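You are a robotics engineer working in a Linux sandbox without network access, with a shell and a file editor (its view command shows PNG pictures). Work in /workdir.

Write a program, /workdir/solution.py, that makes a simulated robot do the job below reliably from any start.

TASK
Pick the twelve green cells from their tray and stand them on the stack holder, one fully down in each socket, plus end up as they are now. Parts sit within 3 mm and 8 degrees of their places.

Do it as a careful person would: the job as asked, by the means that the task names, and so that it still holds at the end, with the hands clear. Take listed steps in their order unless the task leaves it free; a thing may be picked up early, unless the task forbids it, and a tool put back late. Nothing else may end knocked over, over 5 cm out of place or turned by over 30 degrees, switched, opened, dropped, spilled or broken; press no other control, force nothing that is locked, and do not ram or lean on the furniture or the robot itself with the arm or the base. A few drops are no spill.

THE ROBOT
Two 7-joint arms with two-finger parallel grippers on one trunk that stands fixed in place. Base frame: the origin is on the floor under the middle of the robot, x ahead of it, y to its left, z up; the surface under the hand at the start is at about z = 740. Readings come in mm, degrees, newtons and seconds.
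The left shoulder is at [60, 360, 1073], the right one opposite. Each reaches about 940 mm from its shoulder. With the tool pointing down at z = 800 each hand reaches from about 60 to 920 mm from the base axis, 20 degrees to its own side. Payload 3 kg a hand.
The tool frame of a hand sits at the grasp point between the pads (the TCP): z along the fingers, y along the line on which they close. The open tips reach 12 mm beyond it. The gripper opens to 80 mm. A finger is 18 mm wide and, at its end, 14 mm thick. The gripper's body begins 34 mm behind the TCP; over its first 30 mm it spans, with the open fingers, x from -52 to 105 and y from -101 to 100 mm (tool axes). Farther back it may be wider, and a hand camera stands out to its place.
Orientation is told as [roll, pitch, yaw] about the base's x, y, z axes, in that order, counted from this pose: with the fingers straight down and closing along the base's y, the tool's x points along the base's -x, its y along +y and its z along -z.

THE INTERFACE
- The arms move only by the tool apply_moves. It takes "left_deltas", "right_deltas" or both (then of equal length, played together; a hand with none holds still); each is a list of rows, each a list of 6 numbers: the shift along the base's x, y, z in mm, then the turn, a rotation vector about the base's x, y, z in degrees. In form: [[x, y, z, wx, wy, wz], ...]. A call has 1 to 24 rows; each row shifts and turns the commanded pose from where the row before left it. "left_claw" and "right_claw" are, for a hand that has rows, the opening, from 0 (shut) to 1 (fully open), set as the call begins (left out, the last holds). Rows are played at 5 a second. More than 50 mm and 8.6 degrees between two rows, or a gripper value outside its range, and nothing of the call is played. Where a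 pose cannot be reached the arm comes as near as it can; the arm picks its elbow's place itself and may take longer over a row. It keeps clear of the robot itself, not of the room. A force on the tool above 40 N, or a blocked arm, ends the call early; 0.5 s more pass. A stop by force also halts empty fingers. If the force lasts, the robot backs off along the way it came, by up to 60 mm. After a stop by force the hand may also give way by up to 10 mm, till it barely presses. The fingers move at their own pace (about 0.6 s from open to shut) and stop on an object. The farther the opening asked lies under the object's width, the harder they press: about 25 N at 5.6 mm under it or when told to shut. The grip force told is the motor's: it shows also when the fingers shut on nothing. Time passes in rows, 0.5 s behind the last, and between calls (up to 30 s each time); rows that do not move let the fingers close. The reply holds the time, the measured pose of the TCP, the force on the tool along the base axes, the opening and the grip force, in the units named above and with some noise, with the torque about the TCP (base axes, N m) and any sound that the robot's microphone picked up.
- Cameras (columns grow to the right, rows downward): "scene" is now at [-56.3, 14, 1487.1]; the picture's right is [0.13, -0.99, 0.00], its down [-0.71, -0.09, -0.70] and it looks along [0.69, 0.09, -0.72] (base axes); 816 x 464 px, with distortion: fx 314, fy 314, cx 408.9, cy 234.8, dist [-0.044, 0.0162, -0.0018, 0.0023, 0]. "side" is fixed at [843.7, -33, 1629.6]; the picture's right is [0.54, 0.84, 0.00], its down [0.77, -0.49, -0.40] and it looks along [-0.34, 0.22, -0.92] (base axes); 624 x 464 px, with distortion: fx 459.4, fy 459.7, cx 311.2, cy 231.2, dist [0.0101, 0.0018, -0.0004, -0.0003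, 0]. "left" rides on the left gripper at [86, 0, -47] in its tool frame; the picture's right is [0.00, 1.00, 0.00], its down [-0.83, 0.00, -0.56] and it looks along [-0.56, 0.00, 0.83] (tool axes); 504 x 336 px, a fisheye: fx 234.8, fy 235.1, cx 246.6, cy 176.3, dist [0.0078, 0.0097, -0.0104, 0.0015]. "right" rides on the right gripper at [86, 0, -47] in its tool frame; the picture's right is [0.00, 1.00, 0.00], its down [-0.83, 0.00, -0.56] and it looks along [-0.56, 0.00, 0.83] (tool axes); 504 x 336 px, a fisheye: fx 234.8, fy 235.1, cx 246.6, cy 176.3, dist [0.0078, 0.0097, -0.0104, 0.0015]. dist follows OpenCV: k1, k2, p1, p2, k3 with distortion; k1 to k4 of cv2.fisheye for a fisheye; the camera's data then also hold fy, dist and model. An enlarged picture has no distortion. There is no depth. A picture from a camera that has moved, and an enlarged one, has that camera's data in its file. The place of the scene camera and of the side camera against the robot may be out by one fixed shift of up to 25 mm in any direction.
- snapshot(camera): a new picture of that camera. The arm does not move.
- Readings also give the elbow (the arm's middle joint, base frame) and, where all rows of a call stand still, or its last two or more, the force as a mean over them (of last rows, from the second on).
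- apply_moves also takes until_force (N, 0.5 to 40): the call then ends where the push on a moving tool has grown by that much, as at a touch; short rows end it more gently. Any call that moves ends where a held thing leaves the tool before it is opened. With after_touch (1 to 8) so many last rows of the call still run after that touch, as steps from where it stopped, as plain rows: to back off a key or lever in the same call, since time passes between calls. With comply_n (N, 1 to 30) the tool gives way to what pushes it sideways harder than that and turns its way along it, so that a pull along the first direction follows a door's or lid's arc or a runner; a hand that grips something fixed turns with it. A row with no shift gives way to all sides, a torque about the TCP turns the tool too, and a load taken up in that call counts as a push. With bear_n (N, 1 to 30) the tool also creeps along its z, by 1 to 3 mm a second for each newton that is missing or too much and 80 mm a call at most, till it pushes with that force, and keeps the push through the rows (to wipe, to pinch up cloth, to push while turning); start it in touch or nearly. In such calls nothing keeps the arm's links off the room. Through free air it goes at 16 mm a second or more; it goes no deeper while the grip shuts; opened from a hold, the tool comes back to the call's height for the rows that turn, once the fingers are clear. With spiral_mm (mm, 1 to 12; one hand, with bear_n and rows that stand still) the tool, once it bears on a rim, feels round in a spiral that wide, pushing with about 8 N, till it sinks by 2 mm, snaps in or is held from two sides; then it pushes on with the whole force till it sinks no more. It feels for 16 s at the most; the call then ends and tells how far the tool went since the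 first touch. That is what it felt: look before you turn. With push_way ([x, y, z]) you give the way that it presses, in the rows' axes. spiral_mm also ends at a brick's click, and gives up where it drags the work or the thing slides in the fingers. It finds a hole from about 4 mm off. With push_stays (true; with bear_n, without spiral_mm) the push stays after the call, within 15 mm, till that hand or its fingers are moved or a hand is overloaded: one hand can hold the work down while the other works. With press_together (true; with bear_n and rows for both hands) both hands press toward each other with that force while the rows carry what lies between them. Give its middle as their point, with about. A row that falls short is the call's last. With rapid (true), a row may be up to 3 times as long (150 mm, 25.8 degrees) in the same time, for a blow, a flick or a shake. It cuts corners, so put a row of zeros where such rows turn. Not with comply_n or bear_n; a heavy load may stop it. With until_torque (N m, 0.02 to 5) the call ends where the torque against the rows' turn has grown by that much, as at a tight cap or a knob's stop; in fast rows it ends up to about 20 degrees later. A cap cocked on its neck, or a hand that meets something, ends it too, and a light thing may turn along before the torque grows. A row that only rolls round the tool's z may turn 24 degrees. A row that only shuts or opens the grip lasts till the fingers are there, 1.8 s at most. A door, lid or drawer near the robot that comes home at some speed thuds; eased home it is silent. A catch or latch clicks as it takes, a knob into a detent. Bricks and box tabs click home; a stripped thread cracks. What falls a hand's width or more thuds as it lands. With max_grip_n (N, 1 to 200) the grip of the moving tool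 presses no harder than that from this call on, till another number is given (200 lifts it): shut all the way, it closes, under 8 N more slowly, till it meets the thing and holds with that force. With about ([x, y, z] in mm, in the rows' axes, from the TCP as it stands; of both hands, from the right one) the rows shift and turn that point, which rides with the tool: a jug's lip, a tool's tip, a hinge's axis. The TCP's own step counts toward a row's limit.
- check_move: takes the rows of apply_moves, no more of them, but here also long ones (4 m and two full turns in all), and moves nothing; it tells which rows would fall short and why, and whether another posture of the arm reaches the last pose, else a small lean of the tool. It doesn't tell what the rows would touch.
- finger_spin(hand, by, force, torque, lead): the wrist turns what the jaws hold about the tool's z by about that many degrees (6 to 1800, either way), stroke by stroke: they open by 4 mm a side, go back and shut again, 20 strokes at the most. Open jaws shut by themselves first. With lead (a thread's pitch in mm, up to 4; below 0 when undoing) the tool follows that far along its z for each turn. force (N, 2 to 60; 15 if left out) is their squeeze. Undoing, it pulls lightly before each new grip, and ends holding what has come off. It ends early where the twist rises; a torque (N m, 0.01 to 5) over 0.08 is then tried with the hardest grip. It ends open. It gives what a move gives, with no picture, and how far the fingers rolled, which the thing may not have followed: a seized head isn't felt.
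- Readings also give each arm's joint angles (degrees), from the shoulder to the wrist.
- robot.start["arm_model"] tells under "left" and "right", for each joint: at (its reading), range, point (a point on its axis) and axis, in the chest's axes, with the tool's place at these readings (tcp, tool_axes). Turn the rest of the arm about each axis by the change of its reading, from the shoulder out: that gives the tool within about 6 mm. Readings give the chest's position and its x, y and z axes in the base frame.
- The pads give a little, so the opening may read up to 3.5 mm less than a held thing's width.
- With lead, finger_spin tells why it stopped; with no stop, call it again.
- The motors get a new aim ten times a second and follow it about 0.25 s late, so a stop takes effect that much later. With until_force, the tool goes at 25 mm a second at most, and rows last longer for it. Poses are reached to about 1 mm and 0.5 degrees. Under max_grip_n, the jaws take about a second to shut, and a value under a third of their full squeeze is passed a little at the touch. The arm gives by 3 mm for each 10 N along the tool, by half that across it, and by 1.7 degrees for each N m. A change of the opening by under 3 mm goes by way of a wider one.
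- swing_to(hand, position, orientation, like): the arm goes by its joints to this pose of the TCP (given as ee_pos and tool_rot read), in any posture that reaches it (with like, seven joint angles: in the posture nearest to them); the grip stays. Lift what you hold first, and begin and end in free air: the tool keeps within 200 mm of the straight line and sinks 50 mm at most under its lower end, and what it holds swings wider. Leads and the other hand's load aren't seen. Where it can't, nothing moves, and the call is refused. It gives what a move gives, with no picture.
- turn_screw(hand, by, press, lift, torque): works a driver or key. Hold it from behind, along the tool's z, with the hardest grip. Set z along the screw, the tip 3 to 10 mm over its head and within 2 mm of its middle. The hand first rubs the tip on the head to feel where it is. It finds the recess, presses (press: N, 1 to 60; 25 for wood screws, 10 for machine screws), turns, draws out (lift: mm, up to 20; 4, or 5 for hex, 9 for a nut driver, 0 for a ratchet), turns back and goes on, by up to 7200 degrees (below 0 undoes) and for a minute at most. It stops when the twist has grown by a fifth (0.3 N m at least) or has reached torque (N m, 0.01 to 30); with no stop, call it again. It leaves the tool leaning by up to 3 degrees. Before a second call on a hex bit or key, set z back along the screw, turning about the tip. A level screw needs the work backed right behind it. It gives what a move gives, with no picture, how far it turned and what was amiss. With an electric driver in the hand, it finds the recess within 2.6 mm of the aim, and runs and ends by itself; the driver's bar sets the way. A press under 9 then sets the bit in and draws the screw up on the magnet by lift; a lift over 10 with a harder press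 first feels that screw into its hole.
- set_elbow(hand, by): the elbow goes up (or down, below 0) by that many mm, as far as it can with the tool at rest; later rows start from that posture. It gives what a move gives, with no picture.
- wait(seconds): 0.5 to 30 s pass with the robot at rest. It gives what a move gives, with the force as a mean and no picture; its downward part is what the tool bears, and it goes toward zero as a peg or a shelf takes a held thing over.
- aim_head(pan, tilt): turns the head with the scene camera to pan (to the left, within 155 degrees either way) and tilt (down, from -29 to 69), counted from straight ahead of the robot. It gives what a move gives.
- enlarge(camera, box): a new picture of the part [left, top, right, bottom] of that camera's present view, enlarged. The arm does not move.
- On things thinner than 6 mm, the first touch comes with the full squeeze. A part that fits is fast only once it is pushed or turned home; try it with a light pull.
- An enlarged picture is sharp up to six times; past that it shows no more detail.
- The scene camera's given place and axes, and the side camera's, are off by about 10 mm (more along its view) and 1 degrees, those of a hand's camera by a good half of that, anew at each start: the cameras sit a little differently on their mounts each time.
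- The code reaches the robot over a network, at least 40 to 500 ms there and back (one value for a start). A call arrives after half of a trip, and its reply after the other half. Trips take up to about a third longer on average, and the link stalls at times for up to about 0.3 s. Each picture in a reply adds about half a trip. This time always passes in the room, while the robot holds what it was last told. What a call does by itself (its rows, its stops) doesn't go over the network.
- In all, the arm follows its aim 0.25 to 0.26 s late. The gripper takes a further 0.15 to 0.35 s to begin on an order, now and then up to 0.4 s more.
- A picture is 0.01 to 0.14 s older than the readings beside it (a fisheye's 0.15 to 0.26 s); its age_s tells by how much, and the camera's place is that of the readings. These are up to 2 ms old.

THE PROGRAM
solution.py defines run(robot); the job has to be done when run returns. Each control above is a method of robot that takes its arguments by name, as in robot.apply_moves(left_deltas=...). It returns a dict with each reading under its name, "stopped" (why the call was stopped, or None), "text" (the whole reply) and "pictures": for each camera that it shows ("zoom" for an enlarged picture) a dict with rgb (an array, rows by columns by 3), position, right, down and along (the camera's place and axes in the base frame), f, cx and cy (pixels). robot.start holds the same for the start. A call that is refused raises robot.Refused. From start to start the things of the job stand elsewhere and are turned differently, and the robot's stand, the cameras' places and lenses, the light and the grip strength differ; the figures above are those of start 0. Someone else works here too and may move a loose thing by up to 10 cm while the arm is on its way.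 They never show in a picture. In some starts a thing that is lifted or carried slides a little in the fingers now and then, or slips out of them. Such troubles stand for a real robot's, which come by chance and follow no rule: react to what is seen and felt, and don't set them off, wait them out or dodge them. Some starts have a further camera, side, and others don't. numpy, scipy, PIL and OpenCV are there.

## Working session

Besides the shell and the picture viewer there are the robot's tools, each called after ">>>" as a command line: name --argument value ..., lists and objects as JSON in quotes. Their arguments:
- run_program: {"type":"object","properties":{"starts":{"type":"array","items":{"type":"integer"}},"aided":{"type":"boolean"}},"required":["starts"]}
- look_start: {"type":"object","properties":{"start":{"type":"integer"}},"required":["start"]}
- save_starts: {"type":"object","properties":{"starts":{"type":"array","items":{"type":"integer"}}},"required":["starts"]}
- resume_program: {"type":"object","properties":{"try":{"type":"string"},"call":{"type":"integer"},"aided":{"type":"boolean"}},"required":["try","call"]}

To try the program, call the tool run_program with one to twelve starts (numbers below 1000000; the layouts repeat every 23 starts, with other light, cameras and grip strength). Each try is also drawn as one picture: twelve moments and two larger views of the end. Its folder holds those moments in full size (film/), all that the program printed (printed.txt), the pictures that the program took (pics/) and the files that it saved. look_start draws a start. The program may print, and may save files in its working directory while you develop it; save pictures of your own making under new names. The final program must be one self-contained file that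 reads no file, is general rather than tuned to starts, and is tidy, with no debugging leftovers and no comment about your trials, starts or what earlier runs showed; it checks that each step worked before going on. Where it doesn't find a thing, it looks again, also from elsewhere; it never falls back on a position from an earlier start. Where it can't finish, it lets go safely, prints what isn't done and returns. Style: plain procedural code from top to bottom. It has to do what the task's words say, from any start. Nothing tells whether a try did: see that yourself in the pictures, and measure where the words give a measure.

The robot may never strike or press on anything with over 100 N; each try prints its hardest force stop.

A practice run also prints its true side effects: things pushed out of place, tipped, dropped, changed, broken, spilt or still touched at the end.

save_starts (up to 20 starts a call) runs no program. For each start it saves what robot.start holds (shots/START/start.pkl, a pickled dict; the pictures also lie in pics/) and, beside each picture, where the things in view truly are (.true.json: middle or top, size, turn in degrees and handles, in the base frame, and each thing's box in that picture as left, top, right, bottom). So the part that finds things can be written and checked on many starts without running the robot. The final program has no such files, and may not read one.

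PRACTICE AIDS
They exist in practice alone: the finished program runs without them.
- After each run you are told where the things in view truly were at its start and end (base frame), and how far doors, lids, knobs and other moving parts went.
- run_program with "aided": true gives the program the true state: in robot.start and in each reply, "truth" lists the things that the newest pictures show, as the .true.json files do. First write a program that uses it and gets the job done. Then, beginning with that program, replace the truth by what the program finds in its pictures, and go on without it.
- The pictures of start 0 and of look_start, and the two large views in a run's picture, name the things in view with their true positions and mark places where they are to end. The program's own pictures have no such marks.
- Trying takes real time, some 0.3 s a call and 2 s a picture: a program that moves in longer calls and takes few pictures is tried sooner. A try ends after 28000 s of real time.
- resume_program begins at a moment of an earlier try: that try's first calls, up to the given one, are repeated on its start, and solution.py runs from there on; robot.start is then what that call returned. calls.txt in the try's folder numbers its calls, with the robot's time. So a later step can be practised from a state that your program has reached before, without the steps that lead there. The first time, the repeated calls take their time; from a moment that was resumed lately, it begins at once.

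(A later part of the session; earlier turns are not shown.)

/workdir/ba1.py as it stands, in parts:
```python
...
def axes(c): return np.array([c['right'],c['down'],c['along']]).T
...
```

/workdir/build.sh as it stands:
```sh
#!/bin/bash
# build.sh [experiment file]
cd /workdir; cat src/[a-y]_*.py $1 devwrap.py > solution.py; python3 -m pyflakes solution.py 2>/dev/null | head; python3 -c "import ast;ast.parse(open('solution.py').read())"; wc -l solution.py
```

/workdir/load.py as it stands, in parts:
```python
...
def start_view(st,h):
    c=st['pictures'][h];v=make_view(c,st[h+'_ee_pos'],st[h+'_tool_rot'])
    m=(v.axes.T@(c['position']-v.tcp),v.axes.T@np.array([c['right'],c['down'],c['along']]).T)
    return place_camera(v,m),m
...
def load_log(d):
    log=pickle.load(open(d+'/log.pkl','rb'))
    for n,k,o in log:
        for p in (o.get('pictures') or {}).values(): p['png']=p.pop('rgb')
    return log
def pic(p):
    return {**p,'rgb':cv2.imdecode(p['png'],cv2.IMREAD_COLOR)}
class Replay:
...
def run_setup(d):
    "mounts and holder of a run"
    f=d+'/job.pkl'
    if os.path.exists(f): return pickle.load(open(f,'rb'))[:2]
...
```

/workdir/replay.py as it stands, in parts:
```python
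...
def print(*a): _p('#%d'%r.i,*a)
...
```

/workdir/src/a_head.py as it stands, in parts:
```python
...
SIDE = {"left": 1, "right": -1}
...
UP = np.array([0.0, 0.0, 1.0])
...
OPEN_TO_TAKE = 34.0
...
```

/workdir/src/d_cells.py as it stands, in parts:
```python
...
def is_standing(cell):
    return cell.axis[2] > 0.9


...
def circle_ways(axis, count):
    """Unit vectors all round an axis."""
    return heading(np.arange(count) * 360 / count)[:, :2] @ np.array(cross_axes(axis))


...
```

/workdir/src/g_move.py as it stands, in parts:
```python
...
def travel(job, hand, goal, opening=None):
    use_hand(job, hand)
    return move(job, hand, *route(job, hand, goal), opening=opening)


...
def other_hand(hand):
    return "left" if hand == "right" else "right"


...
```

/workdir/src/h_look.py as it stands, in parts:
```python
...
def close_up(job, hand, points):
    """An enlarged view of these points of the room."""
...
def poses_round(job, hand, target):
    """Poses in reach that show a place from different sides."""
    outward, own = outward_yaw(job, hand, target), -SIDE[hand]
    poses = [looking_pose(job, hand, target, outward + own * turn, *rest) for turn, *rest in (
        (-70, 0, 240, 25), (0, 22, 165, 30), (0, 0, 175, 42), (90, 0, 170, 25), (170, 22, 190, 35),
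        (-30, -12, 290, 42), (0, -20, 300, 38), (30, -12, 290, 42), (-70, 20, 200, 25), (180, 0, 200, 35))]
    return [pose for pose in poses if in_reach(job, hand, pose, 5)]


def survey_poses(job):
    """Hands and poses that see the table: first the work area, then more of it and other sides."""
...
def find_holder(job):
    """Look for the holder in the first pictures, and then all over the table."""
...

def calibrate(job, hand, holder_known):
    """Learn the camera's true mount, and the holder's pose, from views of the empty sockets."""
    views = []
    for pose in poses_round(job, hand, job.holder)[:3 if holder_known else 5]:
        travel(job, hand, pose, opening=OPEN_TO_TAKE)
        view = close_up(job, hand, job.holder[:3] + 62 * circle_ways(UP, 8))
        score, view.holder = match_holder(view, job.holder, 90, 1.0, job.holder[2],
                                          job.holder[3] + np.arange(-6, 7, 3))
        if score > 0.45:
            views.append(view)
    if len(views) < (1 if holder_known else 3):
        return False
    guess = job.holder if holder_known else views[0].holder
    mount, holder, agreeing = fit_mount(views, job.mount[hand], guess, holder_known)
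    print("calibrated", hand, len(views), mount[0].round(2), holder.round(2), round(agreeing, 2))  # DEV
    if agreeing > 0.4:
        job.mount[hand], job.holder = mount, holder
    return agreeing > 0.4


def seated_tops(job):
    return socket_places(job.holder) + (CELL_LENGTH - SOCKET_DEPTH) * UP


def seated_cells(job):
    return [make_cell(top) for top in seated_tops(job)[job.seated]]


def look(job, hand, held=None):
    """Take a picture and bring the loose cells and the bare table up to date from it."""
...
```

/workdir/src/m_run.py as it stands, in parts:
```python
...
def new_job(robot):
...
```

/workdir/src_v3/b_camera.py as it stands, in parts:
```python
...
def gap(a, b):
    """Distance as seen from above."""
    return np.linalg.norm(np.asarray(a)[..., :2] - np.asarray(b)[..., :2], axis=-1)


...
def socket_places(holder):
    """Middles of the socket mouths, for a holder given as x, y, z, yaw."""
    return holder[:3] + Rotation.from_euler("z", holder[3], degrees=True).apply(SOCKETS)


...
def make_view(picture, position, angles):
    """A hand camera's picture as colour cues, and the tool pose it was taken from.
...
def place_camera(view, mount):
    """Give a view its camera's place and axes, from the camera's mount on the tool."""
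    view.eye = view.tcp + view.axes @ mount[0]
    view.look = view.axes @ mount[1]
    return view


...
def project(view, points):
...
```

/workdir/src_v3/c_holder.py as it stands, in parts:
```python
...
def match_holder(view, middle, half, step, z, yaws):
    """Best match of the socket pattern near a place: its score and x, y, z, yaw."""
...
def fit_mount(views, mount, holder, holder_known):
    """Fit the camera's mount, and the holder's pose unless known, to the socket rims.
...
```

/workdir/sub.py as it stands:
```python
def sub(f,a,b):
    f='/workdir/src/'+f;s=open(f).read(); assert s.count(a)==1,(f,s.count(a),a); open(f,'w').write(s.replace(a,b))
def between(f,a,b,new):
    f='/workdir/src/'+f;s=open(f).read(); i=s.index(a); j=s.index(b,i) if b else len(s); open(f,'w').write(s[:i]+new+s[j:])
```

```bash
cd /workdir && cat > mkcal.py <<'E'
exec(open('load.py').read())
out=[]
for d in sorted(glob.glob('/workdir/runs/01[1-8]_*')):
    if not os.path.exists(d+'/job.pkl'): continue
    log=load_log(d);mount,H=run_setup(d);st=log[0][2]
    es=[]
    for i,(n,k,o) in enumerate(log[:26]):
        if 'left_ee_pos' in o: st=o
        if n=='snapshot': break
        if n=='enlarge':
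            h=k['camera'];p=list(o['pictures'].values())[0]
            es.append(dict(i=i,h=h,p=p,pos=st[h+'_ee_pos'],rot=st[h+'_tool_rot']))
    s0=dict(log[0][2]);s0['pictures']={h:s0['pictures'][h] for h in SIDE}
    out.append(dict(d=d.split('/')[-1],start=s0,es=es,mount=mount,H=H));del log
pickle.dump(out,open('sets/cal.pkl','wb'));print(len(out))
E
time python3 mkcal.py
cat > t24.py <<'E'
exec(open('load.py').read())
S=pickle.load(open('sets/cal.pkl','rb'));seen=set();rows=[]
for c in S:
    s=c['d'].split('_')[1]
    if s in seen: continue
    seen.add(s)
    st=dict(c['start']);st['pictures']={h:pic(p) for h,p in st['pictures'].items()}
    H=c['H'].copy();H[2]=770
    out=[]
    for e in c['es']:
        v0,m=start_view(st,e['h'])
        v=place_camera(make_view(pic(e['p']),e['pos'],e['rot']),m)
        sc,h=match_holder(v,H,90,1.0,770,H[3]+np.arange(-6,7,3))
        out.append('%s%.2f/%2.0f'%(e['h'][0],sc,gap(h,H)));rows.append((sc,gap(h,H),e['rot'][1]))
    print(c['d'],' '.join(out))
rows=np.array(rows);print(np.percentile(rows[:,0],[0,1,5,10,50]),rows[:,1].max())
E
time python3 t24.py
```

```text
67
011_start0 r0.83/11 r0.79/13 r0.82/11 r0.77/11 r0.76/19 l0.91/ 3 l0.92/ 2 l0.87/ 3
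011_start16 r0.84/ 4 r0.65/ 2 r0.89/ 3 r0.88/ 3 r0.55/ 4 l0.55/ 4 l0.86/ 5 l0.87/ 4
011_start2 r0.81/10 r0.57/ 9 r0.79/13 r0.80/11 r0.74/10 l0.89/ 2 l0.81/ 1 l0.92/ 2
011_start7 r0.88/ 3 r0.68/ 3 r0.93/ 3 r0.91/ 3 r0.61/ 3 l0.64/ 2 l0.89/ 2 l0.90/ 2
012_start1 r0.84/ 4 r0.81/ 2 r0.83/ 3 r0.62/ 3 r0.89/ 3 l0.68/17 l0.67/17 l0.68/17
012_start10 r0.87/ 2 r0.66/ 2 r0.92/ 2 r0.89/ 2 r0.53/ 2 l0.88/13 l0.91/12 l0.84/11
012_start15 r0.86/ 8 r0.65/ 6 r0.90/ 8 r0.88/ 6 r0.45/ 5 l0.83/ 8 l0.83/ 8 l0.85/ 7
012_start20 r0.75/ 2 r0.64/ 4 r0.65/ 9 r0.68/ 3 r0.58/ 3 l0.76/ 5 l0.91/ 5 l0.91/ 5
012_start3 r0.85/ 4 r0.60/ 4 r0.90/ 4 r0.89/ 4 r0.50/ 4 l0.57/ 5 l0.81/ 4 l0.83/ 4
012_start4 r0.89/ 3 r0.73/ 3 r0.91/ 3 r0.90/ 3 r0.61/ 4 l0.89/ 6 l0.91/ 4 l0.87/ 6
012_start5 r0.80/ 8 r0.49/ 6 r0.87/ 6 r0.82/ 7 r0.37/17 l0.81/ 6 l0.73/10 l0.70/ 6
012_start6 r0.85/ 5 r0.66/ 5 r0.88/ 5 r0.89/ 5 r0.59/ 5 l0.52/ 3 l0.79/ 5 l0.78/ 4
012_start8 r0.84/ 2 r0.80/ 7 r0.81/ 3 r0.48/ 3 r0.84/ 9 l0.87/ 7 l0.87/ 9 l0.82/ 7
012_start9 r0.84/ 8 r0.57/ 9 r0.88/ 8 r0.86/ 9 r0.38/ 9 l0.49/ 5 l0.77/ 9 l0.79/ 8
014_start11 r0.84/ 8 r0.65/ 7 r0.89/ 8 r0.89/ 7 r0.60/ 7 l0.91/ 6 l0.91/ 5 l0.90/ 5
014_start12 r0.83/ 2 r0.49/ 2 r0.85/ 2 r0.81/ 2 r0.53/ 4 l0.80/ 5 l0.70/ 9 l0.70/ 5
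014_start13 r0.85/ 3 r0.90/ 2 r0.88/ 3 r0.64/ 2 r0.92/ 4 l0.91/ 7 l0.90/ 7 l0.91/ 6
014_start14 r0.88/ 5 r0.65/ 4 r0.91/ 4 r0.88/ 4 r0.62/ 4 l0.85/ 6 l0.77/ 9 l0.78/ 5
014_start17 r0.86/ 9 r0.90/ 9 r0.88/ 9 r0.60/ 9 r0.91/ 9 l0.89/ 8 l0.91/ 7 l0.88/ 8
014_start18 r0.87/ 5 r0.90/ 5 r0.86/ 5 r0.50/ 5 r0.91/ 6 l0.87/13 l0.90/11 l0.80/12
015_start19 r0.85/ 5 r0.69/ 5 r0.91/ 5 r0.88/ 6 r0.63/ 6 l0.91/ 6 l0.91/ 7 l0.93/ 6
015_start21 r0.78/ 2 r0.42/ 3 r0.74/ 4 r0.76/ 3 r0.58/ 4 l0.62/ 5 l0.84/ 8 l0.82/ 8
015_start22 r0.84/ 6 r0.58/ 6 r0.86/ 5 r0.87/ 6 r0.55/ 5 l0.59/ 5 l0.87/ 2 l0.87/ 3
016_start43 r0.85/10 r0.64/ 9 r0.90/10 r0.89/10 r0.73/ 9 l0.66/ 5 l0.88/ 6 l0.90/ 8
016_start44 r0.81/ 4 r0.48/ 3 r0.87/ 4 r0.81/ 4 r0.55/ 4 l0.61/10 l0.88/14 l0.84/16
016_start45 r0.89/ 5 r0.70/ 4 r0.86/ 6 r0.86/ 5 r0.73/ 6 l0.73/ 4 l0.91/ 4 l0.91/ 4
016_start46 r0.74/ 3 r0.65/ 2 r0.66/ 2 r0.42/21 r0.79/ 4 l0.88/ 4 l0.91/ 3 l0.84/ 3
016_start47 r0.87/ 8 r0.64/ 7 r0.88/ 6 r0.85/ 7 r0.48/ 6 l0.86/ 3 l0.85/ 3 l0.84/ 3
016_start48 r0.88/ 5 r0.76/ 4 r0.88/ 4 r0.88/ 4 r0.47/ 4 l0.90/ 5 l0.65/ 6 l0.91/ 6
016_start49 r0.86/ 3 r0.70/ 2 r0.92/ 2 r0.90/ 2 r0.60/ 2 l0.72/ 5 l0.93/ 5 l0.92/ 5
016_start50 r0.87/12 r0.79/10 r0.87/12 r0.85/10 r0.62/ 9 l0.90/ 3 l0.92/ 4 l0.90/ 4
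016_start51 r0.88/ 4 r0.60/ 5 r0.89/ 5 r0.88/ 6 r0.54/ 5 l0.89/ 4 l0.91/ 4 l0.86/ 4
016_start52 r0.85/ 6 r0.58/ 4 r0.83/ 4 r0.82/ 6 r0.57/ 5 l0.70/ 4 l0.91/ 5 l0.92/ 7
016_start53 r0.88/ 3 r0.74/ 4 r0.86/ 3 r0.86/ 3 r0.71/ 2 l0.68/ 9 l0.76/14 l0.72/14
016_start54 r0.70/ 2 r0.58/ 5 r0.61/ 4 r0.45/25 r0.67/ 9 l0.89/ 6 l0.92/ 7 l0.88/ 7
017_start55 r0.87/ 2 r0.73/ 3 r0.91/ 3 r0.90/ 4 r0.60/ 4 l0.58/ 7 l0.89/ 6 l0.91/ 7
017_start56 r0.87/ 4 r0.63/ 2 r0.89/ 1 r0.84/ 2 r0.50/ 1 l0.87/ 4 l0.85/ 4 l0.81/ 4
017_start57 r0.87/ 5 r0.71/ 5 r0.83/ 5 r0.84/ 7 r0.51/ 5 l0.88/11 l0.87/11 l0.88/11
017_start58 r0.88/ 5 r0.72/ 5 r0.91/ 5 r0.89/ 5 r0.61/ 5 l0.89/ 2 l0.90/ 2 l0.85/ 1
017_start59 r0.85/ 4 r0.91/ 3 r0.89/ 4 r0.59/ 4 r0.92/ 3 l0.88/ 3 l0.90/ 5 l0.90/ 4
017_start60 r0.85/ 4 r0.55/ 5 r0.88/ 5 r0.84/ 5 r0.54/ 4 l0.87/ 2 l0.88/ 2 l0.84/ 2
017_start61 r0.86/ 2 r0.68/ 3 r0.87/ 2 r0.85/ 3 r0.64/ 1 l0.84/ 7 l0.85/ 6 l0.86/ 7
017_start63 r0.87/ 8 r0.89/ 7 r0.85/ 8 r0.52/ 8 r0.92/ 7 l0.77/ 3 l0.64/ 8 l0.65/ 4
017_start64 r0.82/ 2 r0.82/ 2 r0.80/ 2 r0.50/23 r0.86/ 3 l0.78/ 8 l0.68/11 l0.70/ 6
017_start76 r0.84/ 4 r0.69/ 3 r0.77/ 1 r0.78/ 4 r0.70/ 2 l0.79/ 5 l0.90/ 8 l0.90/ 9
018_start65 r0.82/ 2 r0.57/ 3 r0.90/ 3 r0.87/ 2 r0.52/ 2 l0.84/11 l0.84/11 l0.86/11
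018_start66 r0.80/ 3 r0.43/ 3 r0.81/ 4 r0.78/ 3 r0.43/ 4 l0.64/ 2 l0.84/ 5 l0.88/ 6
018_start67 r0.85/ 2 r0.70/ 2 r0.85/ 1 r0.85/ 2 r0.62/ 2 l0.69/ 8 l0.89/ 9 l0.88/10
[0.37 0.43 0.51 0.58 0.84] 25.495097567963924
real	0m22.275s
user	0m6.989s
sys	0m6.128s

real	0m31.355s
user	0m30.310s
sys	0m1.159s
```

```bash
cd /workdir && cat sub.py && grep -H "calibrated right" runs/01[4-8]_*/dev.txt | awk -F'[][]' '{print $2, "|", $4}' | awk '{print $3, $7}' | sort -k2 -n | awk '{printf "%s/%s ", $1,$2} END{print ""}'; grep -n "no grip\|not taken\|search" runs/018_start65/dev.txt | cut -c1-150 | tail -20
```

```text
def sub(f,a,b):
    f='/workdir/src/'+f;s=open(f).read(); assert s.count(a)==1,(f,s.count(a),a); open(f,'w').write(s.replace(a,b))
def between(f,a,b,new):
    f='/workdir/src/'+f;s=open(f).read(); i=s.index(a); j=s.index(b,i) if b else len(s); open(f,'w').write(s[:i]+new+s[j:])
-1.56/730.99 -55.77/768.84 -48.38/769.04 -45.2/769.19 -52.11/769.19 -46.92/769.31 -46.72/769.43 -41.42/769.45 -52.24/769.49 -43.69/769.5 -44.23/769.51 -36.6/769.52 -43.58/769.52 -47.16/769.52 -48.79/769.52 -44.72/769.54 -42.68/769.55 -49.06/769.56 -44.91/769.57 -47.28/769.59 -45.42/769.6 -47.53/769.6 -53.56/769.6 -43.97/769.61 -44.2/769.63 -48.86/769.63 -52.91/769.67 -40.96/769.69 -45.79/769.69 -45.48/769.7 -52.71/769.73 -45.87/769.79 -40.06/769.8 -46.17/769.8 -42.55/769.82 -44.07/769.85 -47.28/769.91 -58.01/769.94 -61.41/770. -41.3/770.01 -44.83/770.01 -39.84/770.03 -51.69/770.08 -50.52/770.13 -46.74/770.18 -45.17/770.23 -58.16/770.23 -48.17/770.3 -50.66/770.74 -39.15/771.45 
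87:#836 not taken left None
88:#836 search 1
90:#896 not taken right (array([ 952., -113.,  749.]), array([ 0.8, -0.6, -0. ]))
92:#905 not taken right (array([ 953., -113.,  749.]), array([ 0.8, -0.6, -0. ]))
93:#909 not taken left None
94:#909 search 1
95:#962 not taken left None
96:#962 search 1
98:#1022 not taken right (array([ 952., -113.,  749.]), array([ 0.8, -0.6, -0. ]))
99:#1022 search 0
100:#1078 not taken left None
101:#1078 search 0
103:#1143 not taken left None
104:#1143 search 0
106:#1191 not taken right None
107:#1191 search 0
108:#1247 not taken left None
109:#1247 search 0
110:#1304 not taken left None
111:#1304 search 0
```

```bash
cd /workdir && grep -H "calibrated right" runs/01[4-8]_*/dev.txt | grep -E "771\.4|770\.7|768\.8|769\.0" | cut -c1-140
cat > /tmp/ed.py <<'E'
exec(open('/workdir/sub.py').read())
sub('h_look.py','''        (-30, -12, 290, 42), (0, -20, 300, 38), (30, -12, 290, 42), (-70, 20, 200, 25), (180, 0, 200, 35))]''',
'''        (190, 22, 210, 50), (20, 22, 185, 50), (-30, -12, 290, 42), (0, -20, 300, 38), (30, -12, 290, 42),
        (-70, 20, 200, 25), (180, 0, 200, 35))]''')
between('h_look.py','def calibrate(','def seated_tops','''def calibrate(job, hand, holder_known):
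    """Learn the camera's true mount, and the holder's pose, from views of the empty sockets.

    Views with glare make way for further ones. Only a tilted hand tells the holder's
    height apart from the camera's."""
    views, wanted = [], 3 if holder_known else 5
    for pose in poses_round(job, hand, job.holder):
        travel(job, hand, pose, opening=OPEN_TO_TAKE)
        view = close_up(job, hand, job.holder[:3] + 62 * circle_ways(UP, 8))
        view.score, view.holder = match_holder(view, job.holder, 90, 1.0, job.holder[2],
                                               job.holder[3] + np.arange(-6, 7, 3))
        if view.score > 0.4:
            views = sorted(views + [view], key=lambda view: -view.score)[:wanted]
        if len(views) == wanted and views[-1].score > 0.65:
            break
    tilted = any(view.axes[2, 2] > -0.99 for view in views)
    if not views or not holder_known and (len(views) < 3 or not tilted):
        return False
    guess = job.holder if holder_known else views[0].holder
    mount, holder, agreeing = fit_mount(views, job.mount[hand], guess, holder_known)
    print("calibrated", hand, len(views), mount[0].round(2), holder.round(2), round(agreeing, 2), [(round(float(v.score), 2), round(float(np.degrees(np.arccos(-v.axes[2, 2]))))) for v in views])  # DEV
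    if agreeing < 0.4 or np.linalg.norm(mount[0] - job.mount[hand][0]) > 35:
        return False
    job.mount[hand], job.holder = mount, holder
    return True


''')
E
python3 /tmp/ed.py
cat > e9.py <<'E'


def experiment(robot):
    job = new_job(robot)
    print("found", find_holder(job), job.state["time_s"])
    print("left", calibrate(job, other_hand(job.inserter), True), job.state["time_s"])
    for hand, pose in islice(survey_poses(job), 8):
        travel(job, hand, pose, opening=OPEN_TO_TAKE)
        look(job, hand)
    print("cells", len(job.cells), "lying", sum(not is_standing(c) for c in job.cells), "t", job.state["time_s"])
E
./build.sh e9.py
```

```text
runs/014_start13/dev.txt:#12 calibrated right 5 [ 90.68   1.23 -50.66] [ 737.98 -218.81  770.74    0.  ] 0.99
runs/015_start15/dev.txt:#11 calibrated right 5 [ 79.66  -4.48 -48.38] [ 688.48 -268.55  769.04    0.42] 0.94
runs/015_start8/dev.txt:#12 calibrated right 5 [ 87.66  -0.29 -55.77] [688.16 -68.91 768.84   0.15] 0.95
runs/016_start46/dev.txt:#12 calibrated right 4 [ 75.1    0.41 -39.15] [688.06 -18.99 771.45  -0.23] 1.0
1390 solution.py
```

>>> run_program --starts '[66,64,54,46,5,9,21,68]' --aided true

```text
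start 66: the program ran to its end; ended at 99 s after 44 calls; force stops 0; side effects: none; picture: runs/019_start66/film.png
truly, at the start (base frame, mm): battery cell middle [885.0, -128.0, 772.0], turned -123.0 degrees; battery cell middle [453.0, -20.0, 772.0], turned -94.0 degrees; battery cell middle [565.0, 78.0, 772.0], turned 69.0 degrees; battery cell middle [771.0, 151.0, 772.0], turned 57.0 degrees; battery cell middle [542.0, -166.0, 772.0], turned 161.0 degrees; battery cell middle [553.0, -205.0, 772.0], turned 3.0 degrees; battery cell middle [543.0, 131.0, 772.0], turned 88.0 degrees; battery cell middle [597.0, 140.0, 772.0], turned -82.0 degrees; battery cell middle [736.0, 72.0, 776.0], turned -153.0 degrees; battery cell middle [606.0, -184.0, 772.0], turned 93.0 degrees; battery cell middle [808.0, -84.0, 772.0], turned -169.0 degrees; battery cell middle [781.0, -130.0, 772.0], turned -174.0 degrees; suction cup middle [718.0, -419.0, 770.0], turned -90.0 degrees; suction cup middle [718.0, -520.0, 830.0], turned -90.0 degrees; cell tray middle [688.0, -9.0, 752.0], turned -90.0 degrees; suction cup middle [718.0, -541.0, 830.0], turned -90.0 degrees
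truly, at the end (base frame, mm): battery cell middle [885.0, -128.0, 772.0], turned -123.0 degrees; battery cell middle [453.0, -20.0, 772.0], turned -94.0 degrees; battery cell middle [565.0, 78.0, 772.0], turned 69.0 degrees; battery cell middle [771.0, 151.0, 772.0], turned 57.0 degrees; battery cell middle [542.0, -166.0, 772.0], turned 161.0 degrees; battery cell middle [553.0, -205.0, 772.0], turned 3.0 degrees; battery cell middle [543.0, 131.0, 772.0], turned 88.0 degrees; battery cell middle [597.0, 140.0, 772.0], turned -82.0 degrees; battery cell middle [736.0, 72.0, 776.0], turned -153.0 degrees; battery cell middle [606.0, -184.0, 772.0], turned 93.0 degrees; battery cell middle [808.0, -84.0, 772.0], turned -169.0 degrees; battery cell middle [781.0, -130.0, 772.0], turned -174.0 degrees; retaining plate middle [718.0, -579.0, 838.0], turned -90.0 degrees; suction cup middle [718.0, -541.0, 830.0], turned -90.0 degrees; suction cup middle [718.0, -520.0, 830.0], turned -90.0 degrees; torn suction cup middle [718.0, -617.0, 830.0], turned -90.0 degrees
calls 45 real s 131 cpu 17

start 64: the program ran to its end; ended at 90 s after 38 calls; force stops 0; side effects: none; picture: runs/019_start64/film.png
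truly, at the start (base frame, mm): battery cell middle [793.0, -102.0, 772.0], turned -119.0 degrees; battery cell middle [558.0, -12.0, 772.0], turned -22.0 degrees; battery cell middle [696.0, 295.0, 772.0], turned 146.0 degrees; battery cell middle [847.0, 219.0, 772.0], turned -3.0 degrees; battery cell middle [467.0, 219.0, 772.0], turned 63.0 degrees; battery cell middle [811.0, 158.0, 772.0], turned 178.0 degrees; battery cell middle [553.0, 237.0, 772.0], turned 55.0 degrees; battery cell middle [882.0, 146.0, 772.0], turned 101.0 degrees; battery cell middle [500.0, 152.0, 772.0], turned -25.0 degrees; battery cell middle [562.0, 92.0, 772.0], turned -76.0 degrees; battery cell middle [830.0, 104.0, 772.0], turned -72.0 degrees; battery cell middle [689.0, 25.0, 772.0], turned -134.0 degrees; suction cup middle [718.0, -269.0, 770.0], turned -90.0 degrees; suction cup middle [718.0, -370.0, 830.0], turned -90.0 degrees; suction cup middle [718.0, -391.0, 830.0], turned -90.0 degrees; cell tray middle [688.0, 141.0, 752.0], turned -90.0 degrees
truly, at the end (base frame, mm): battery cell middle [793.0, -102.0, 772.0], turned -119.0 degrees; battery cell middle [558.0, -12.0, 772.0], turned -22.0 degrees; battery cell middle [696.0, 295.0, 772.0], turned 146.0 degrees; battery cell middle [847.0, 219.0, 772.0], turned -3.0 degrees; battery cell middle [467.0, 219.0, 772.0], turned 63.0 degrees; battery cell middle [811.0, 158.0, 772.0], turned 178.0 degrees; battery cell middle [553.0, 237.0, 772.0], turned 55.0 degrees; battery cell middle [882.0, 146.0, 772.0], turned 101.0 degrees; battery cell middle [500.0, 152.0, 772.0], turned -25.0 degrees; battery cell middle [562.0, 92.0, 772.0], turned -76.0 degrees; battery cell middle [830.0, 104.0, 772.0], turned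 -72.0 degrees; battery cell middle [689.0, 25.0, 772.0], turned -134.0 degrees; suction cup middle [718.0, -487.0, 830.0], turned -90.0 degrees; torn suction cup middle [718.0, -467.0, 830.0], turned -90.0 degrees; retaining plate middle [718.0, -429.0, 838.0], turned -90.0 degrees; suction cup middle [718.0, -391.0, 830.0], turned -90.0 degrees
calls 39 real s 114 cpu 13

start 54: the program ran to its end; ended at 126 s after 50 calls; force stops 0; side effects: none; picture: runs/019_start54/film.png
truly, at the start (base frame, mm): battery cell middle [531.0, -70.0, 772.0], turned 41.0 degrees; battery cell middle [812.0, 56.0, 772.0], turned 112.0 degrees; battery cell middle [541.0, 205.0, 772.0], turned 177.0 degrees; battery cell middle [531.0, 73.0, 772.0], turned -126.0 degrees; battery cell middle [549.0, -22.0, 772.0], turned -9.0 degrees; battery cell middle [774.0, 274.0, 772.0], turned -73.0 degrees; battery cell middle [762.0, 323.0, 772.0], turned 121.0 degrees; battery cell middle [825.0, 139.0, 772.0], turned 103.0 degrees; battery cell middle [915.0, 103.0, 772.0], turned -132.0 degrees; battery cell middle [497.0, 8.0, 772.0], turned 5.0 degrees; battery cell middle [496.0, 134.0, 772.0], turned -92.0 degrees; battery cell middle [704.0, 126.0, 776.0], turned 25.0 degrees; cell tray middle [688.0, 141.0, 752.0], turned -90.0 degrees; suction cup middle [718.0, -370.0, 830.0], turned -90.0 degrees; suction cup middle [718.0, -269.0, 770.0], turned -90.0 degrees; suction cup middle [718.0, -391.0, 830.0], turned -90.0 degrees
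truly, at the end (base frame, mm): battery cell middle [531.0, -70.0, 772.0], turned 41.0 degrees; battery cell middle [812.0, 56.0, 772.0], turned 112.0 degrees; battery cell middle [541.0, 205.0, 772.0], turned 177.0 degrees; battery cell middle [531.0, 73.0, 772.0], turned -126.0 degrees; battery cell middle [549.0, -22.0, 772.0], turned -9.0 degrees; battery cell middle [774.0, 274.0, 772.0], turned -73.0 degrees; battery cell middle [762.0, 323.0, 772.0], turned 121.0 degrees; battery cell middle [825.0, 139.0, 772.0], turned 103.0 degrees; battery cell middle [915.0, 103.0, 772.0], turned -132.0 degrees; battery cell middle [497.0, 8.0, 772.0], turned 5.0 degrees; battery cell middle [496.0, 134.0, 772.0], turned -92.0 degrees; battery cell middle [704.0, 126.0, 776.0], turned 25.0 degrees; suction cup middle [718.0, -487.0, 830.0], turned -90.0 degrees; torn suction cup middle [718.0, -467.0, 830.0], turned -90.0 degrees; retaining plate middle [718.0, -429.0, 838.0], turned -90.0 degrees; suction cup middle [718.0, -391.0, 830.0], turned -90.0 degrees
calls 51 real s 149 cpu 16

start 46: the program ran to its end; ended at 87 s after 44 calls; force stops 0; side effects: none; picture: runs/019_start46/film.png
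truly, at the start (base frame, mm): battery cell middle [514.0, 320.0, 772.0], turned -100.0 degrees; battery cell middle [863.0, 185.0, 772.0], turned -160.0 degrees; battery cell middle [719.0, 307.0, 772.0], turned -44.0 degrees; battery cell middle [722.0, 342.0, 772.0], turned 77.0 degrees; battery cell middle [536.0, 129.0, 772.0], turned 111.0 degrees; battery cell middle [449.0, 160.0, 772.0], turned -19.0 degrees; battery cell middle [789.0, 40.0, 772.0], turned -140.0 degrees; battery cell middle [431.0, 105.0, 772.0], turned -47.0 degrees; battery cell middle [550.0, -13.0, 772.0], turned 119.0 degrees; battery cell middle [919.0, 150.0, 772.0], turned 111.0 degrees; battery cell middle [498.0, 209.0, 772.0], turned -67.0 degrees; battery cell middle [597.0, 38.0, 772.0], turned -97.0 degrees; suction cup middle [718.0, -219.0, 770.0], turned -90.0 degrees; suction cup middle [718.0, -320.0, 830.0], turned -90.0 degrees; suction cup middle [718.0, -341.0, 830.0], turned -90.0 degrees; retaining plate middle [718.0, -379.0, 838.0], turned -90.0 degrees
truly, at the end (base frame, mm): battery cell middle [514.0, 320.0, 772.0], turned -100.0 degrees; battery cell middle [863.0, 185.0, 772.0], turned -160.0 degrees; battery cell middle [719.0, 307.0, 772.0], turned -44.0 degrees; battery cell middle [722.0, 342.0, 772.0], turned 77.0 degrees; battery cell middle [536.0, 129.0, 772.0], turned 111.0 degrees; battery cell middle [449.0, 160.0, 772.0], turned -19.0 degrees; battery cell middle [789.0, 40.0, 772.0], turned -140.0 degrees; battery cell middle [431.0, 105.0, 772.0], turned -47.0 degrees; battery cell middle [550.0, -13.0, 772.0], turned 119.0 degrees; battery cell middle [919.0, 150.0, 772.0], turned 111.0 degrees; battery cell middle [498.0, 209.0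, 772.0], turned -67.0 degrees; battery cell middle [597.0, 38.0, 772.0], turned -97.0 degrees; suction cup middle [718.0, -437.0, 830.0], turned -90.0 degrees; torn suction cup middle [718.0, -417.0, 830.0], turned -90.0 degrees; retaining plate middle [718.0, -379.0, 838.0], turned -90.0 degrees; scrap tray middle [718.0, -569.0, 757.0], turned -90.0 degrees
calls 45 real s 115 cpu 13

start 5: the program ran to its end; ended at 85 s after 40 calls; force stops 0; side effects: none; picture: runs/019_start5/film.png
truly, at the start (base frame, mm): battery cell middle [467.0, 45.0, 772.0], turned -42.0 degrees; battery cell middle [580.0, -32.0, 772.0], turned 119.0 degrees; battery cell middle [445.0, 91.0, 772.0], turned 164.0 degrees; battery cell middle [552.0, 119.0, 772.0], turned -118.0 degrees; battery cell middle [872.0, 61.0, 772.0], turned 82.0 degrees; battery cell middle [797.0, -2.0, 772.0], turned 135.0 degrees; battery cell middle [573.0, 231.0, 772.0], turned -44.0 degrees; battery cell middle [625.0, -31.0, 772.0], turned 65.0 degrees; battery cell middle [587.0, -70.0, 772.0], turned 83.0 degrees; battery cell middle [767.0, 278.0, 772.0], turned -133.0 degrees; battery cell middle [549.0, 190.0, 772.0], turned 177.0 degrees; battery cell middle [823.0, -95.0, 772.0], turned 108.0 degrees; suction cup middle [718.0, -319.0, 770.0], turned -90.0 degrees; suction cup middle [718.0, -420.0, 830.0], turned -90.0 degrees; suction cup middle [718.0, -441.0, 830.0], turned -90.0 degrees; cell tray middle [688.0, 91.0, 752.0], turned -90.0 degrees
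truly, at the end (base frame, mm): battery cell middle [467.0, 45.0, 772.0], turned -42.0 degrees; battery cell middle [580.0, -32.0, 772.0], turned 119.0 degrees; battery cell middle [445.0, 91.0, 772.0], turned 164.0 degrees; battery cell middle [552.0, 119.0, 772.0], turned -118.0 degrees; battery cell middle [872.0, 61.0, 772.0], turned 82.0 degrees; battery cell middle [797.0, -2.0, 772.0], turned 135.0 degrees; battery cell middle [573.0, 231.0, 772.0], turned -44.0 degrees; battery cell middle [625.0, -31.0, 772.0], turned 65.0 degrees; battery cell middle [587.0, -70.0, 772.0], turned 83.0 degrees; battery cell middle [767.0, 278.0, 772.0], turned -133.0 degrees; battery cell middle [549.0, 190.0, 772.0], turned 177.0 degrees; battery cell middle [823.0, -95.0, 772.0], turned 108.0 degrees; suction cup middle [718.0, -537.0, 830.0], turned -90.0 degrees; torn suction cup middle [718.0, -517.0, 830.0], turned -90.0 degrees; retaining plate middle [718.0, -479.0, 838.0], turned -90.0 degrees; suction cup middle [718.0, -441.0, 830.0], turned -90.0 degrees
calls 41 real s 110 cpu 11

start 9: the program ran to its end; ended at 90 s after 44 calls; force stops 0; side effects: none; picture: runs/019_start9/film.png
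truly, at the start (base frame, mm): battery cell middle [516.0, -208.0, 772.0], turned -151.0 degrees; battery cell middle [809.0, 69.0, 772.0], turned 83.0 degrees; battery cell middle [696.0, -132.0, 772.0], turned 128.0 degrees; battery cell middle [776.0, -169.0, 772.0], turned -109.0 degrees; battery cell middle [851.0, -3.0, 772.0], turned -44.0 degrees; battery cell middle [691.0, 156.0, 772.0], turned -1.0 degrees; battery cell middle [638.0, 173.0, 772.0], turned -176.0 degrees; battery cell middle [479.0, -114.0, 772.0], turned 72.0 degrees; battery cell middle [525.0, 109.0, 772.0], turned 92.0 degrees; battery cell middle [499.0, 52.0, 772.0], turned 70.0 degrees; battery cell middle [519.0, -168.0, 772.0], turned -26.0 degrees; battery cell middle [775.0, 143.0, 772.0], turned -169.0 degrees; cell tray middle [688.0, -9.0, 752.0], turned -90.0 degrees; suction cup middle [718.0, -419.0, 770.0], turned -90.0 degrees
truly, at the end (base frame, mm): battery cell middle [516.0, -208.0, 772.0], turned -151.0 degrees; battery cell middle [809.0, 69.0, 772.0], turned 83.0 degrees; battery cell middle [696.0, -132.0, 772.0], turned 128.0 degrees; battery cell middle [776.0, -169.0, 772.0], turned -109.0 degrees; battery cell middle [851.0, -3.0, 772.0], turned -44.0 degrees; battery cell middle [691.0, 156.0, 772.0], turned -1.0 degrees; battery cell middle [638.0, 173.0, 772.0], turned -176.0 degrees; battery cell middle [479.0, -114.0, 772.0], turned 72.0 degrees; battery cell middle [525.0, 109.0, 772.0], turned 92.0 degrees; battery cell middle [499.0, 52.0, 772.0], turned 70.0 degrees; battery cell middle [519.0, -168.0, 772.0], turned -26.0 degrees; battery cell middle [775.0, 143.0, 772.0], turned -169.0 degrees; retaining plate middle [718.0, -579.0, 838.0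], turned -90.0 degrees; suction cup middle [718.0, -541.0, 830.0], turned -90.0 degrees; suction cup middle [718.0, -520.0, 830.0], turned -90.0 degrees; torn suction cup middle [718.0, -617.0, 830.0], turned -90.0 degrees
calls 45 real s 123 cpu 15

start 21: the program ran to its end; ended at 112 s after 44 calls; force stops 0; side effects: none; picture: runs/019_start21/film.png
truly, at the start (base frame, mm): battery cell middle [708.0, 208.0, 772.0], turned 109.0 degrees; battery cell middle [552.0, 89.0, 772.0], turned 1.0 degrees; battery cell middle [556.0, -61.0, 772.0], turned 124.0 degrees; battery cell middle [797.0, -187.0, 772.0], turned 92.0 degrees; battery cell middle [860.0, -19.0, 772.0], turned -92.0 degrees; battery cell middle [531.0, -223.0, 772.0], turned 60.0 degrees; battery cell middle [887.0, -126.0, 772.0], turned -139.0 degrees; battery cell middle [685.0, 158.0, 772.0], turned 48.0 degrees; battery cell middle [501.0, -65.0, 772.0], turned 69.0 degrees; battery cell middle [583.0, -19.0, 772.0], turned -27.0 degrees; battery cell middle [872.0, 60.0, 772.0], turned 21.0 degrees; battery cell middle [625.0, 134.0, 772.0], turned 165.0 degrees; cell tray middle [688.0, -9.0, 752.0], turned -90.0 degrees; suction cup middle [718.0, -419.0, 770.0], turned -90.0 degrees; suction cup middle [718.0, -520.0, 830.0], turned -90.0 degrees; suction cup middle [718.0, -541.0, 830.0], turned -90.0 degrees
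truly, at the end (base frame, mm): battery cell middle [708.0, 208.0, 772.0], turned 109.0 degrees; battery cell middle [552.0, 89.0, 772.0], turned 1.0 degrees; battery cell middle [556.0, -61.0, 772.0], turned 124.0 degrees; battery cell middle [797.0, -187.0, 772.0], turned 92.0 degrees; battery cell middle [860.0, -19.0, 772.0], turned -92.0 degrees; battery cell middle [531.0, -223.0, 772.0], turned 60.0 degrees; battery cell middle [887.0, -126.0, 772.0], turned -139.0 degrees; battery cell middle [685.0, 158.0, 772.0], turned 48.0 degrees; battery cell middle [501.0, -65.0, 772.0], turned 69.0 degrees; battery cell middle [583.0, -19.0, 772.0], turned -27.0 degrees; battery cell middle [872.0, 60.0, 772.0], turned 21.0 degrees; battery cell middle [625.0, 134.0, 772.0], turned 165.0 degrees; retaining plate middle [718.0, -579.0, 838.0], turned -90.0 degrees; suction cup middle [718.0, -541.0, 830.0], turned -90.0 degrees; suction cup middle [718.0, -520.0, 830.0], turned -90.0 degrees; torn suction cup middle [718.0, -617.0, 830.0], turned -90.0 degrees
calls 45 real s 130 cpu 13

start 68: the program ran to its end; ended at 91 s after 43 calls; force stops 0; side effects: none; picture: runs/019_start68/film.png
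truly, at the start (base frame, mm): battery cell middle [654.0, 107.0, 772.0], turned 41.0 degrees; battery cell middle [502.0, 23.0, 772.0], turned -59.0 degrees; battery cell middle [456.0, -217.0, 772.0], turned -124.0 degrees; battery cell middle [742.0, -125.0, 772.0], turned 11.0 degrees; battery cell middle [785.0, 176.0, 772.0], turned -108.0 degrees; battery cell middle [581.0, 139.0, 772.0], turned 131.0 degrees; battery cell middle [874.0, -16.0, 772.0], turned 86.0 degrees; battery cell middle [559.0, -37.0, 772.0], turned -48.0 degrees; battery cell middle [576.0, -217.0, 772.0], turned 135.0 degrees; battery cell middle [869.0, 21.0, 772.0], turned -22.0 degrees; battery cell middle [549.0, -112.0, 772.0], turned 120.0 degrees; battery cell middle [504.0, -37.0, 772.0], turned -48.0 degrees; suction cup middle [718.0, -419.0, 770.0], turned -90.0 degrees; suction cup middle [718.0, -520.0, 830.0], turned -90.0 degrees; suction cup middle [718.0, -541.0, 830.0], turned -90.0 degrees; retaining plate middle [718.0, -579.0, 838.0], turned -90.0 degrees
truly, at the end (base frame, mm): battery cell middle [654.0, 107.0, 772.0], turned 41.0 degrees; battery cell middle [502.0, 23.0, 772.0], turned -59.0 degrees; battery cell middle [456.0, -217.0, 772.0], turned -124.0 degrees; battery cell middle [742.0, -125.0, 772.0], turned 11.0 degrees; battery cell middle [785.0, 176.0, 772.0], turned -108.0 degrees; battery cell middle [581.0, 139.0, 772.0], turned 131.0 degrees; battery cell middle [874.0, -16.0, 772.0], turned 86.0 degrees; battery cell middle [559.0, -37.0, 772.0], turned -48.0 degrees; battery cell middle [576.0, -217.0, 772.0], turned 135.0 degrees; battery cell middle [869.0, 21.0, 772.0], turned -22.0 degrees; battery cell middle [549.0, -112.0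, 772.0], turned 120.0 degrees; battery cell middle [504.0, -37.0, 772.0], turned -48.0 degrees; retaining plate middle [718.0, -579.0, 838.0], turned -90.0 degrees; suction cup middle [718.0, -541.0, 830.0], turned -90.0 degrees; suction cup middle [718.0, -520.0, 830.0], turned -90.0 degrees; torn suction cup middle [718.0, -617.0, 830.0], turned -90.0 degrees
calls 44 real s 116 cpu 13
```

```bash
cd /workdir && for d in runs/019_*; do echo $d; cut -c1-200 $d/dev.txt; done
```

```text
runs/019_start21
#15 calibrated right 5 [ 82.6   -2.56 -39.38] [ 687.95 -218.8   769.47    0.11] 1.0 [(0.8, 22), (0.77, 22), (0.77, 0), (0.75, 0), (0.73, 0)]
#15 found True 35.0
#26 calibrated left 3 [ 85.25  -0.12 -42.48] [ 687.95 -218.54  769.47    0.11] 1.0 [(0.82, 12), (0.82, 12), (0.8, 20)]
#26 left True 64.6
#44 cells 12 lying 0 t 111.4
runs/019_start46
#19 calibrated right 5 [ 74.91   0.41 -37.85] [687.64 -19.02 770.85   0.24] 0.84 [(0.78, 12), (0.76, 20), (0.75, 12), (0.74, 0), (0.68, 22)]
#19 found True 32.8
#26 calibrated left 3 [ 86.14  -5.44 -49.93] [688.04 -18.75 770.85   0.24] 1.0 [(0.88, 0), (0.87, 0), (0.82, 0)]
#26 left True 48.4
#44 cells 12 lying 0 t 86.4
runs/019_start5
#15 calibrated right 5 [ 76.96   0.37 -43.35] [ 688.21 -118.72  769.35   -0.06] 0.99 [(0.86, 0), (0.82, 0), (0.8, 0), (0.78, 22), (0.77, 22)]
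#15 found True 28.9
#22 calibrated left 3 [ 85.37   3.85 -38.78] [ 688.21 -118.72  769.35   -0.06] 0.99 [(0.81, 0), (0.72, 0), (0.69, 0)]
#22 left True 46.4
#40 cells 12 lying 0 t 85.0
runs/019_start54
#24 calibrated right 5 [ 78.67  -0.4  -37.18] [688.21 -68.81 770.94  -0.22] 1.0 [(0.68, 0), (0.67, 12), (0.67, 20), (0.66, 12), (0.65, 0)]
#24 found True 55.7
#32 calibrated left 3 [ 89.45   5.42 -47.96] [687.98 -68.81 770.94  -0.22] 1.0 [(0.92, 0), (0.89, 0), (0.87, 0)]
#32 left True 77.8
#50 cells 12 lying 0 t 125.5
runs/019_start64
#13 calibrated right 5 [ 80.75  -3.3  -43.13] [688.1  -68.81 769.6    0.14] 1.0 [(0.82, 22), (0.81, 0), (0.81, 0), (0.8, 0), (0.79, 22)]
#13 found True 27.0
#20 calibrated left 3 [ 86.89   3.06 -59.56] [688.1  -68.67 769.6    0.14] 1.0 [(0.79, 0), (0.71, 0), (0.69, 0)]
#20 left True 45.8
#38 cells 12 lying 0 t 89.5
runs/019_start66
#15 calibrated right 5 [ 83.91  -0.69 -40.5 ] [ 688.02 -218.8   769.72   -0.1 ] 1.0 [(0.82, 22), (0.81, 22), (0.8, 0), (0.8, 0), (0.79, 0)]
#15 found True 29.4
#26 calibrated left 3 [ 85.58  -0.27 -50.51] [ 688.29 -218.8   769.72   -0.1 ] 1.0 [(0.92, 12), (0.91, 20), (0.91, 12)]
#26 left True 55.0
#44 cells 12 lying 0 t 98.5
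runs/019_start68
#13 calibrated right 5 [ 84.59   4.26 -51.38] [ 688.13 -218.7   769.43    0.03] 0.99 [(0.86, 0), (0.84, 0), (0.84, 0), (0.84, 22), (0.65, 22)]
#13 found True 23.3
#25 calibrated left 3 [ 87.04   2.61 -43.3 ] [ 687.72 -219.11  769.43    0.03] 1.0 [(0.89, 12), (0.88, 12), (0.87, 20)]
#25 left True 51.6
#43 cells 12 lying 0 t 90.8
runs/019_start9
#15 calibrated right 5 [ 85.06  -6.6  -48.07] [ 688.17 -218.75  769.29    0.17] 0.98 [(0.88, 0), (0.86, 0), (0.86, 22), (0.84, 0), (0.76, 22)]
#15 found True 27.6
#26 calibrated left 3 [ 91.29   4.57 -57.54] [ 688.68 -218.43  769.29    0.17] 1.0 [(0.79, 20), (0.78, 12), (0.77, 12)]
#26 left True 51.2
#44 cells 12 lying 0 t 89.7
```

```bash
cd /workdir && cat > t25.py <<'E'
import sys
exec(open('load.py').read())
rows=[]
for d in sys.argv[1:]:
    log=load_log(d);mount,H=run_setup(d);st=log[0][2]
    job=new_job(Replay(log))
    ims=[];views=[]
    for i,(n,k,o) in enumerate(log[:30]):
        if 'left_ee_pos' in o: st=o
        if n=='enlarge' and k['camera']=='right':
            h=k['camera'];p=pic(o['pictures']['zoom'])
            v=place_camera(make_view(p,st[h+'_ee_pos'],st[h+'_tool_rot']),job.mount[h])
            v.score,v.holder=match_holder(v,H,90,1.0,770,H[3]+np.arange(-6,7,3))
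            print(i,round(v.score,2),v.holder, st[h+'_tool_rot'],st[h+'_ee_pos'])
            im=p['rgb'].copy()
            for u in project(v,socket_places(v.holder)): cv2.circle(im,tuple(u.round().astype(int).tolist()),4,(255,0,0),-1)
            ims.append(cv2.resize(im,(300,300)));views.append(v)
    ims+= [np.zeros((300,300,3),np.uint8)]*(12-len(ims))
    rows+=[np.hstack(ims[:6]),np.hstack(ims[6:12])]
    for name,vs in (('all',views),('>0.5',[v for v in views if v.score>.5]),('>0.6',[v for v in views if v.score>.6])):
        m,h,a=fit_mount(vs,job.mount['right'],max(vs,key=lambda v:v.score).holder,False);print(name,len(vs),m[0],h,round(a,2))
cv2.imwrite('/tmp/m.png',np.vstack(rows)[...,::-1])
E
python3 t25.py runs/019_start46 runs/019_start54
```

```text
3 0.74 [685.04 -18.75 770.     0.24] [0.0, -0.1, -41.2] [671.5, -7.8, 939.6]
5 0.64 [690.04 -19.75 770.     0.24] [0.0, -0.1, 28.6] [655.5, -34.7, 852.9]
7 0.65 [690.04 -19.75 770.     0.24] [0.1, 0.2, 118.6] [679.9, -8.5, 876.2]
9 0.42 [682.04 -38.75 770.    -5.76] [0.0, 22.1, -161.3] [668.8, -24.8, 879.3]
11 0.7 [683.04 -20.75 770.     0.24] [0.2, 22.1, -141.4] [714.5, 5.7, 877.1]
13 0.64 [692.04 -16.75 770.     0.24] [-0.1, 21.8, 48.3] [667.6, -41.3, 857.0]
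15 0.79 [691.04 -20.75 770.     0.24] [0.0, -12.2, -1.1] [541.7, -17.6, 910.4]
17 0.77 [692.04 -19.75 770.     0.24] [-0.2, -20.2, 28.8] [544.7, -95.3, 912.8]
19 0.77 [691.04 -17.75 770.     0.24] [0.2, -12.0, 58.6] [610.5, -140.6, 909.0]
all 9 [ 74.96   1.02 -37.32] [687.85 -18.97 770.08   0.05] 0.89
>0.5 8 [ 74.91   1.05 -37.36] [687.85 -18.94 770.15   0.03] 0.9
>0.6 8 [ 74.91   1.05 -37.36] [687.85 -18.94 770.15   0.03] 0.9
3 0.7 [690.98 -67.81 770.    -0.22] [-0.1, -0.1, -44.9] [679.1, -53.0, 938.8]
5 0.58 [690.98 -64.81 770.    -0.22] [-0.1, 0.1, 25.3] [664.1, -78.4, 852.3]
7 0.61 [684.98 -68.81 770.    -0.22] [0.1, 0.1, 115.1] [686.4, -49.4, 876.4]
9 0.44 [682.98 -93.81 770.    -3.22] [0.2, 22.0, -164.8] [672.2, -66.4, 878.6]
11 0.66 [681.98 -74.81 770.    -0.22] [-0.1, 22.1, -144.9] [721.2, -41.3, 879.7]
13 0.59 [690.98 -61.81 770.    -0.22] [0.1, 22.0, 45.1] [673.8, -82.2, 857.6]
15 0.68 [696.98 -67.81 770.    -0.22] [0.0, -12.1, -4.7] [551.2, -52.4, 911.9]
17 0.67 [693.98 -63.81 770.    -0.22] [0.0, -20.2, 25.0] [550.1, -132.0, 914.6]
19 0.67 [690.98 -60.81 770.    -0.22] [0.1, -12.2, 55.0] [612.3, -179.6, 911.8]
21 0.38 [688.98 -88.81 770.     2.78] [-0.3, 19.9, -44.8] [722.9, -98.4, 895.6]
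24 0.66 [684.98 -72.81 770.    -0.22] [-0.1, 0.0, -155.0] [716.2, -50.2, 885.0]
all 11 [ 78.49  -1.2  -36.74] [688.03 -68.6  769.81  -0.2 ] 0.97
>0.5 9 [ 78.46  -1.25 -36.75] [688.07 -68.59 769.79  -0.15] 0.98
>0.6 7 [ 78.5   -0.65 -36.89] [688.1  -68.71 769.95  -0.05] 0.99
```

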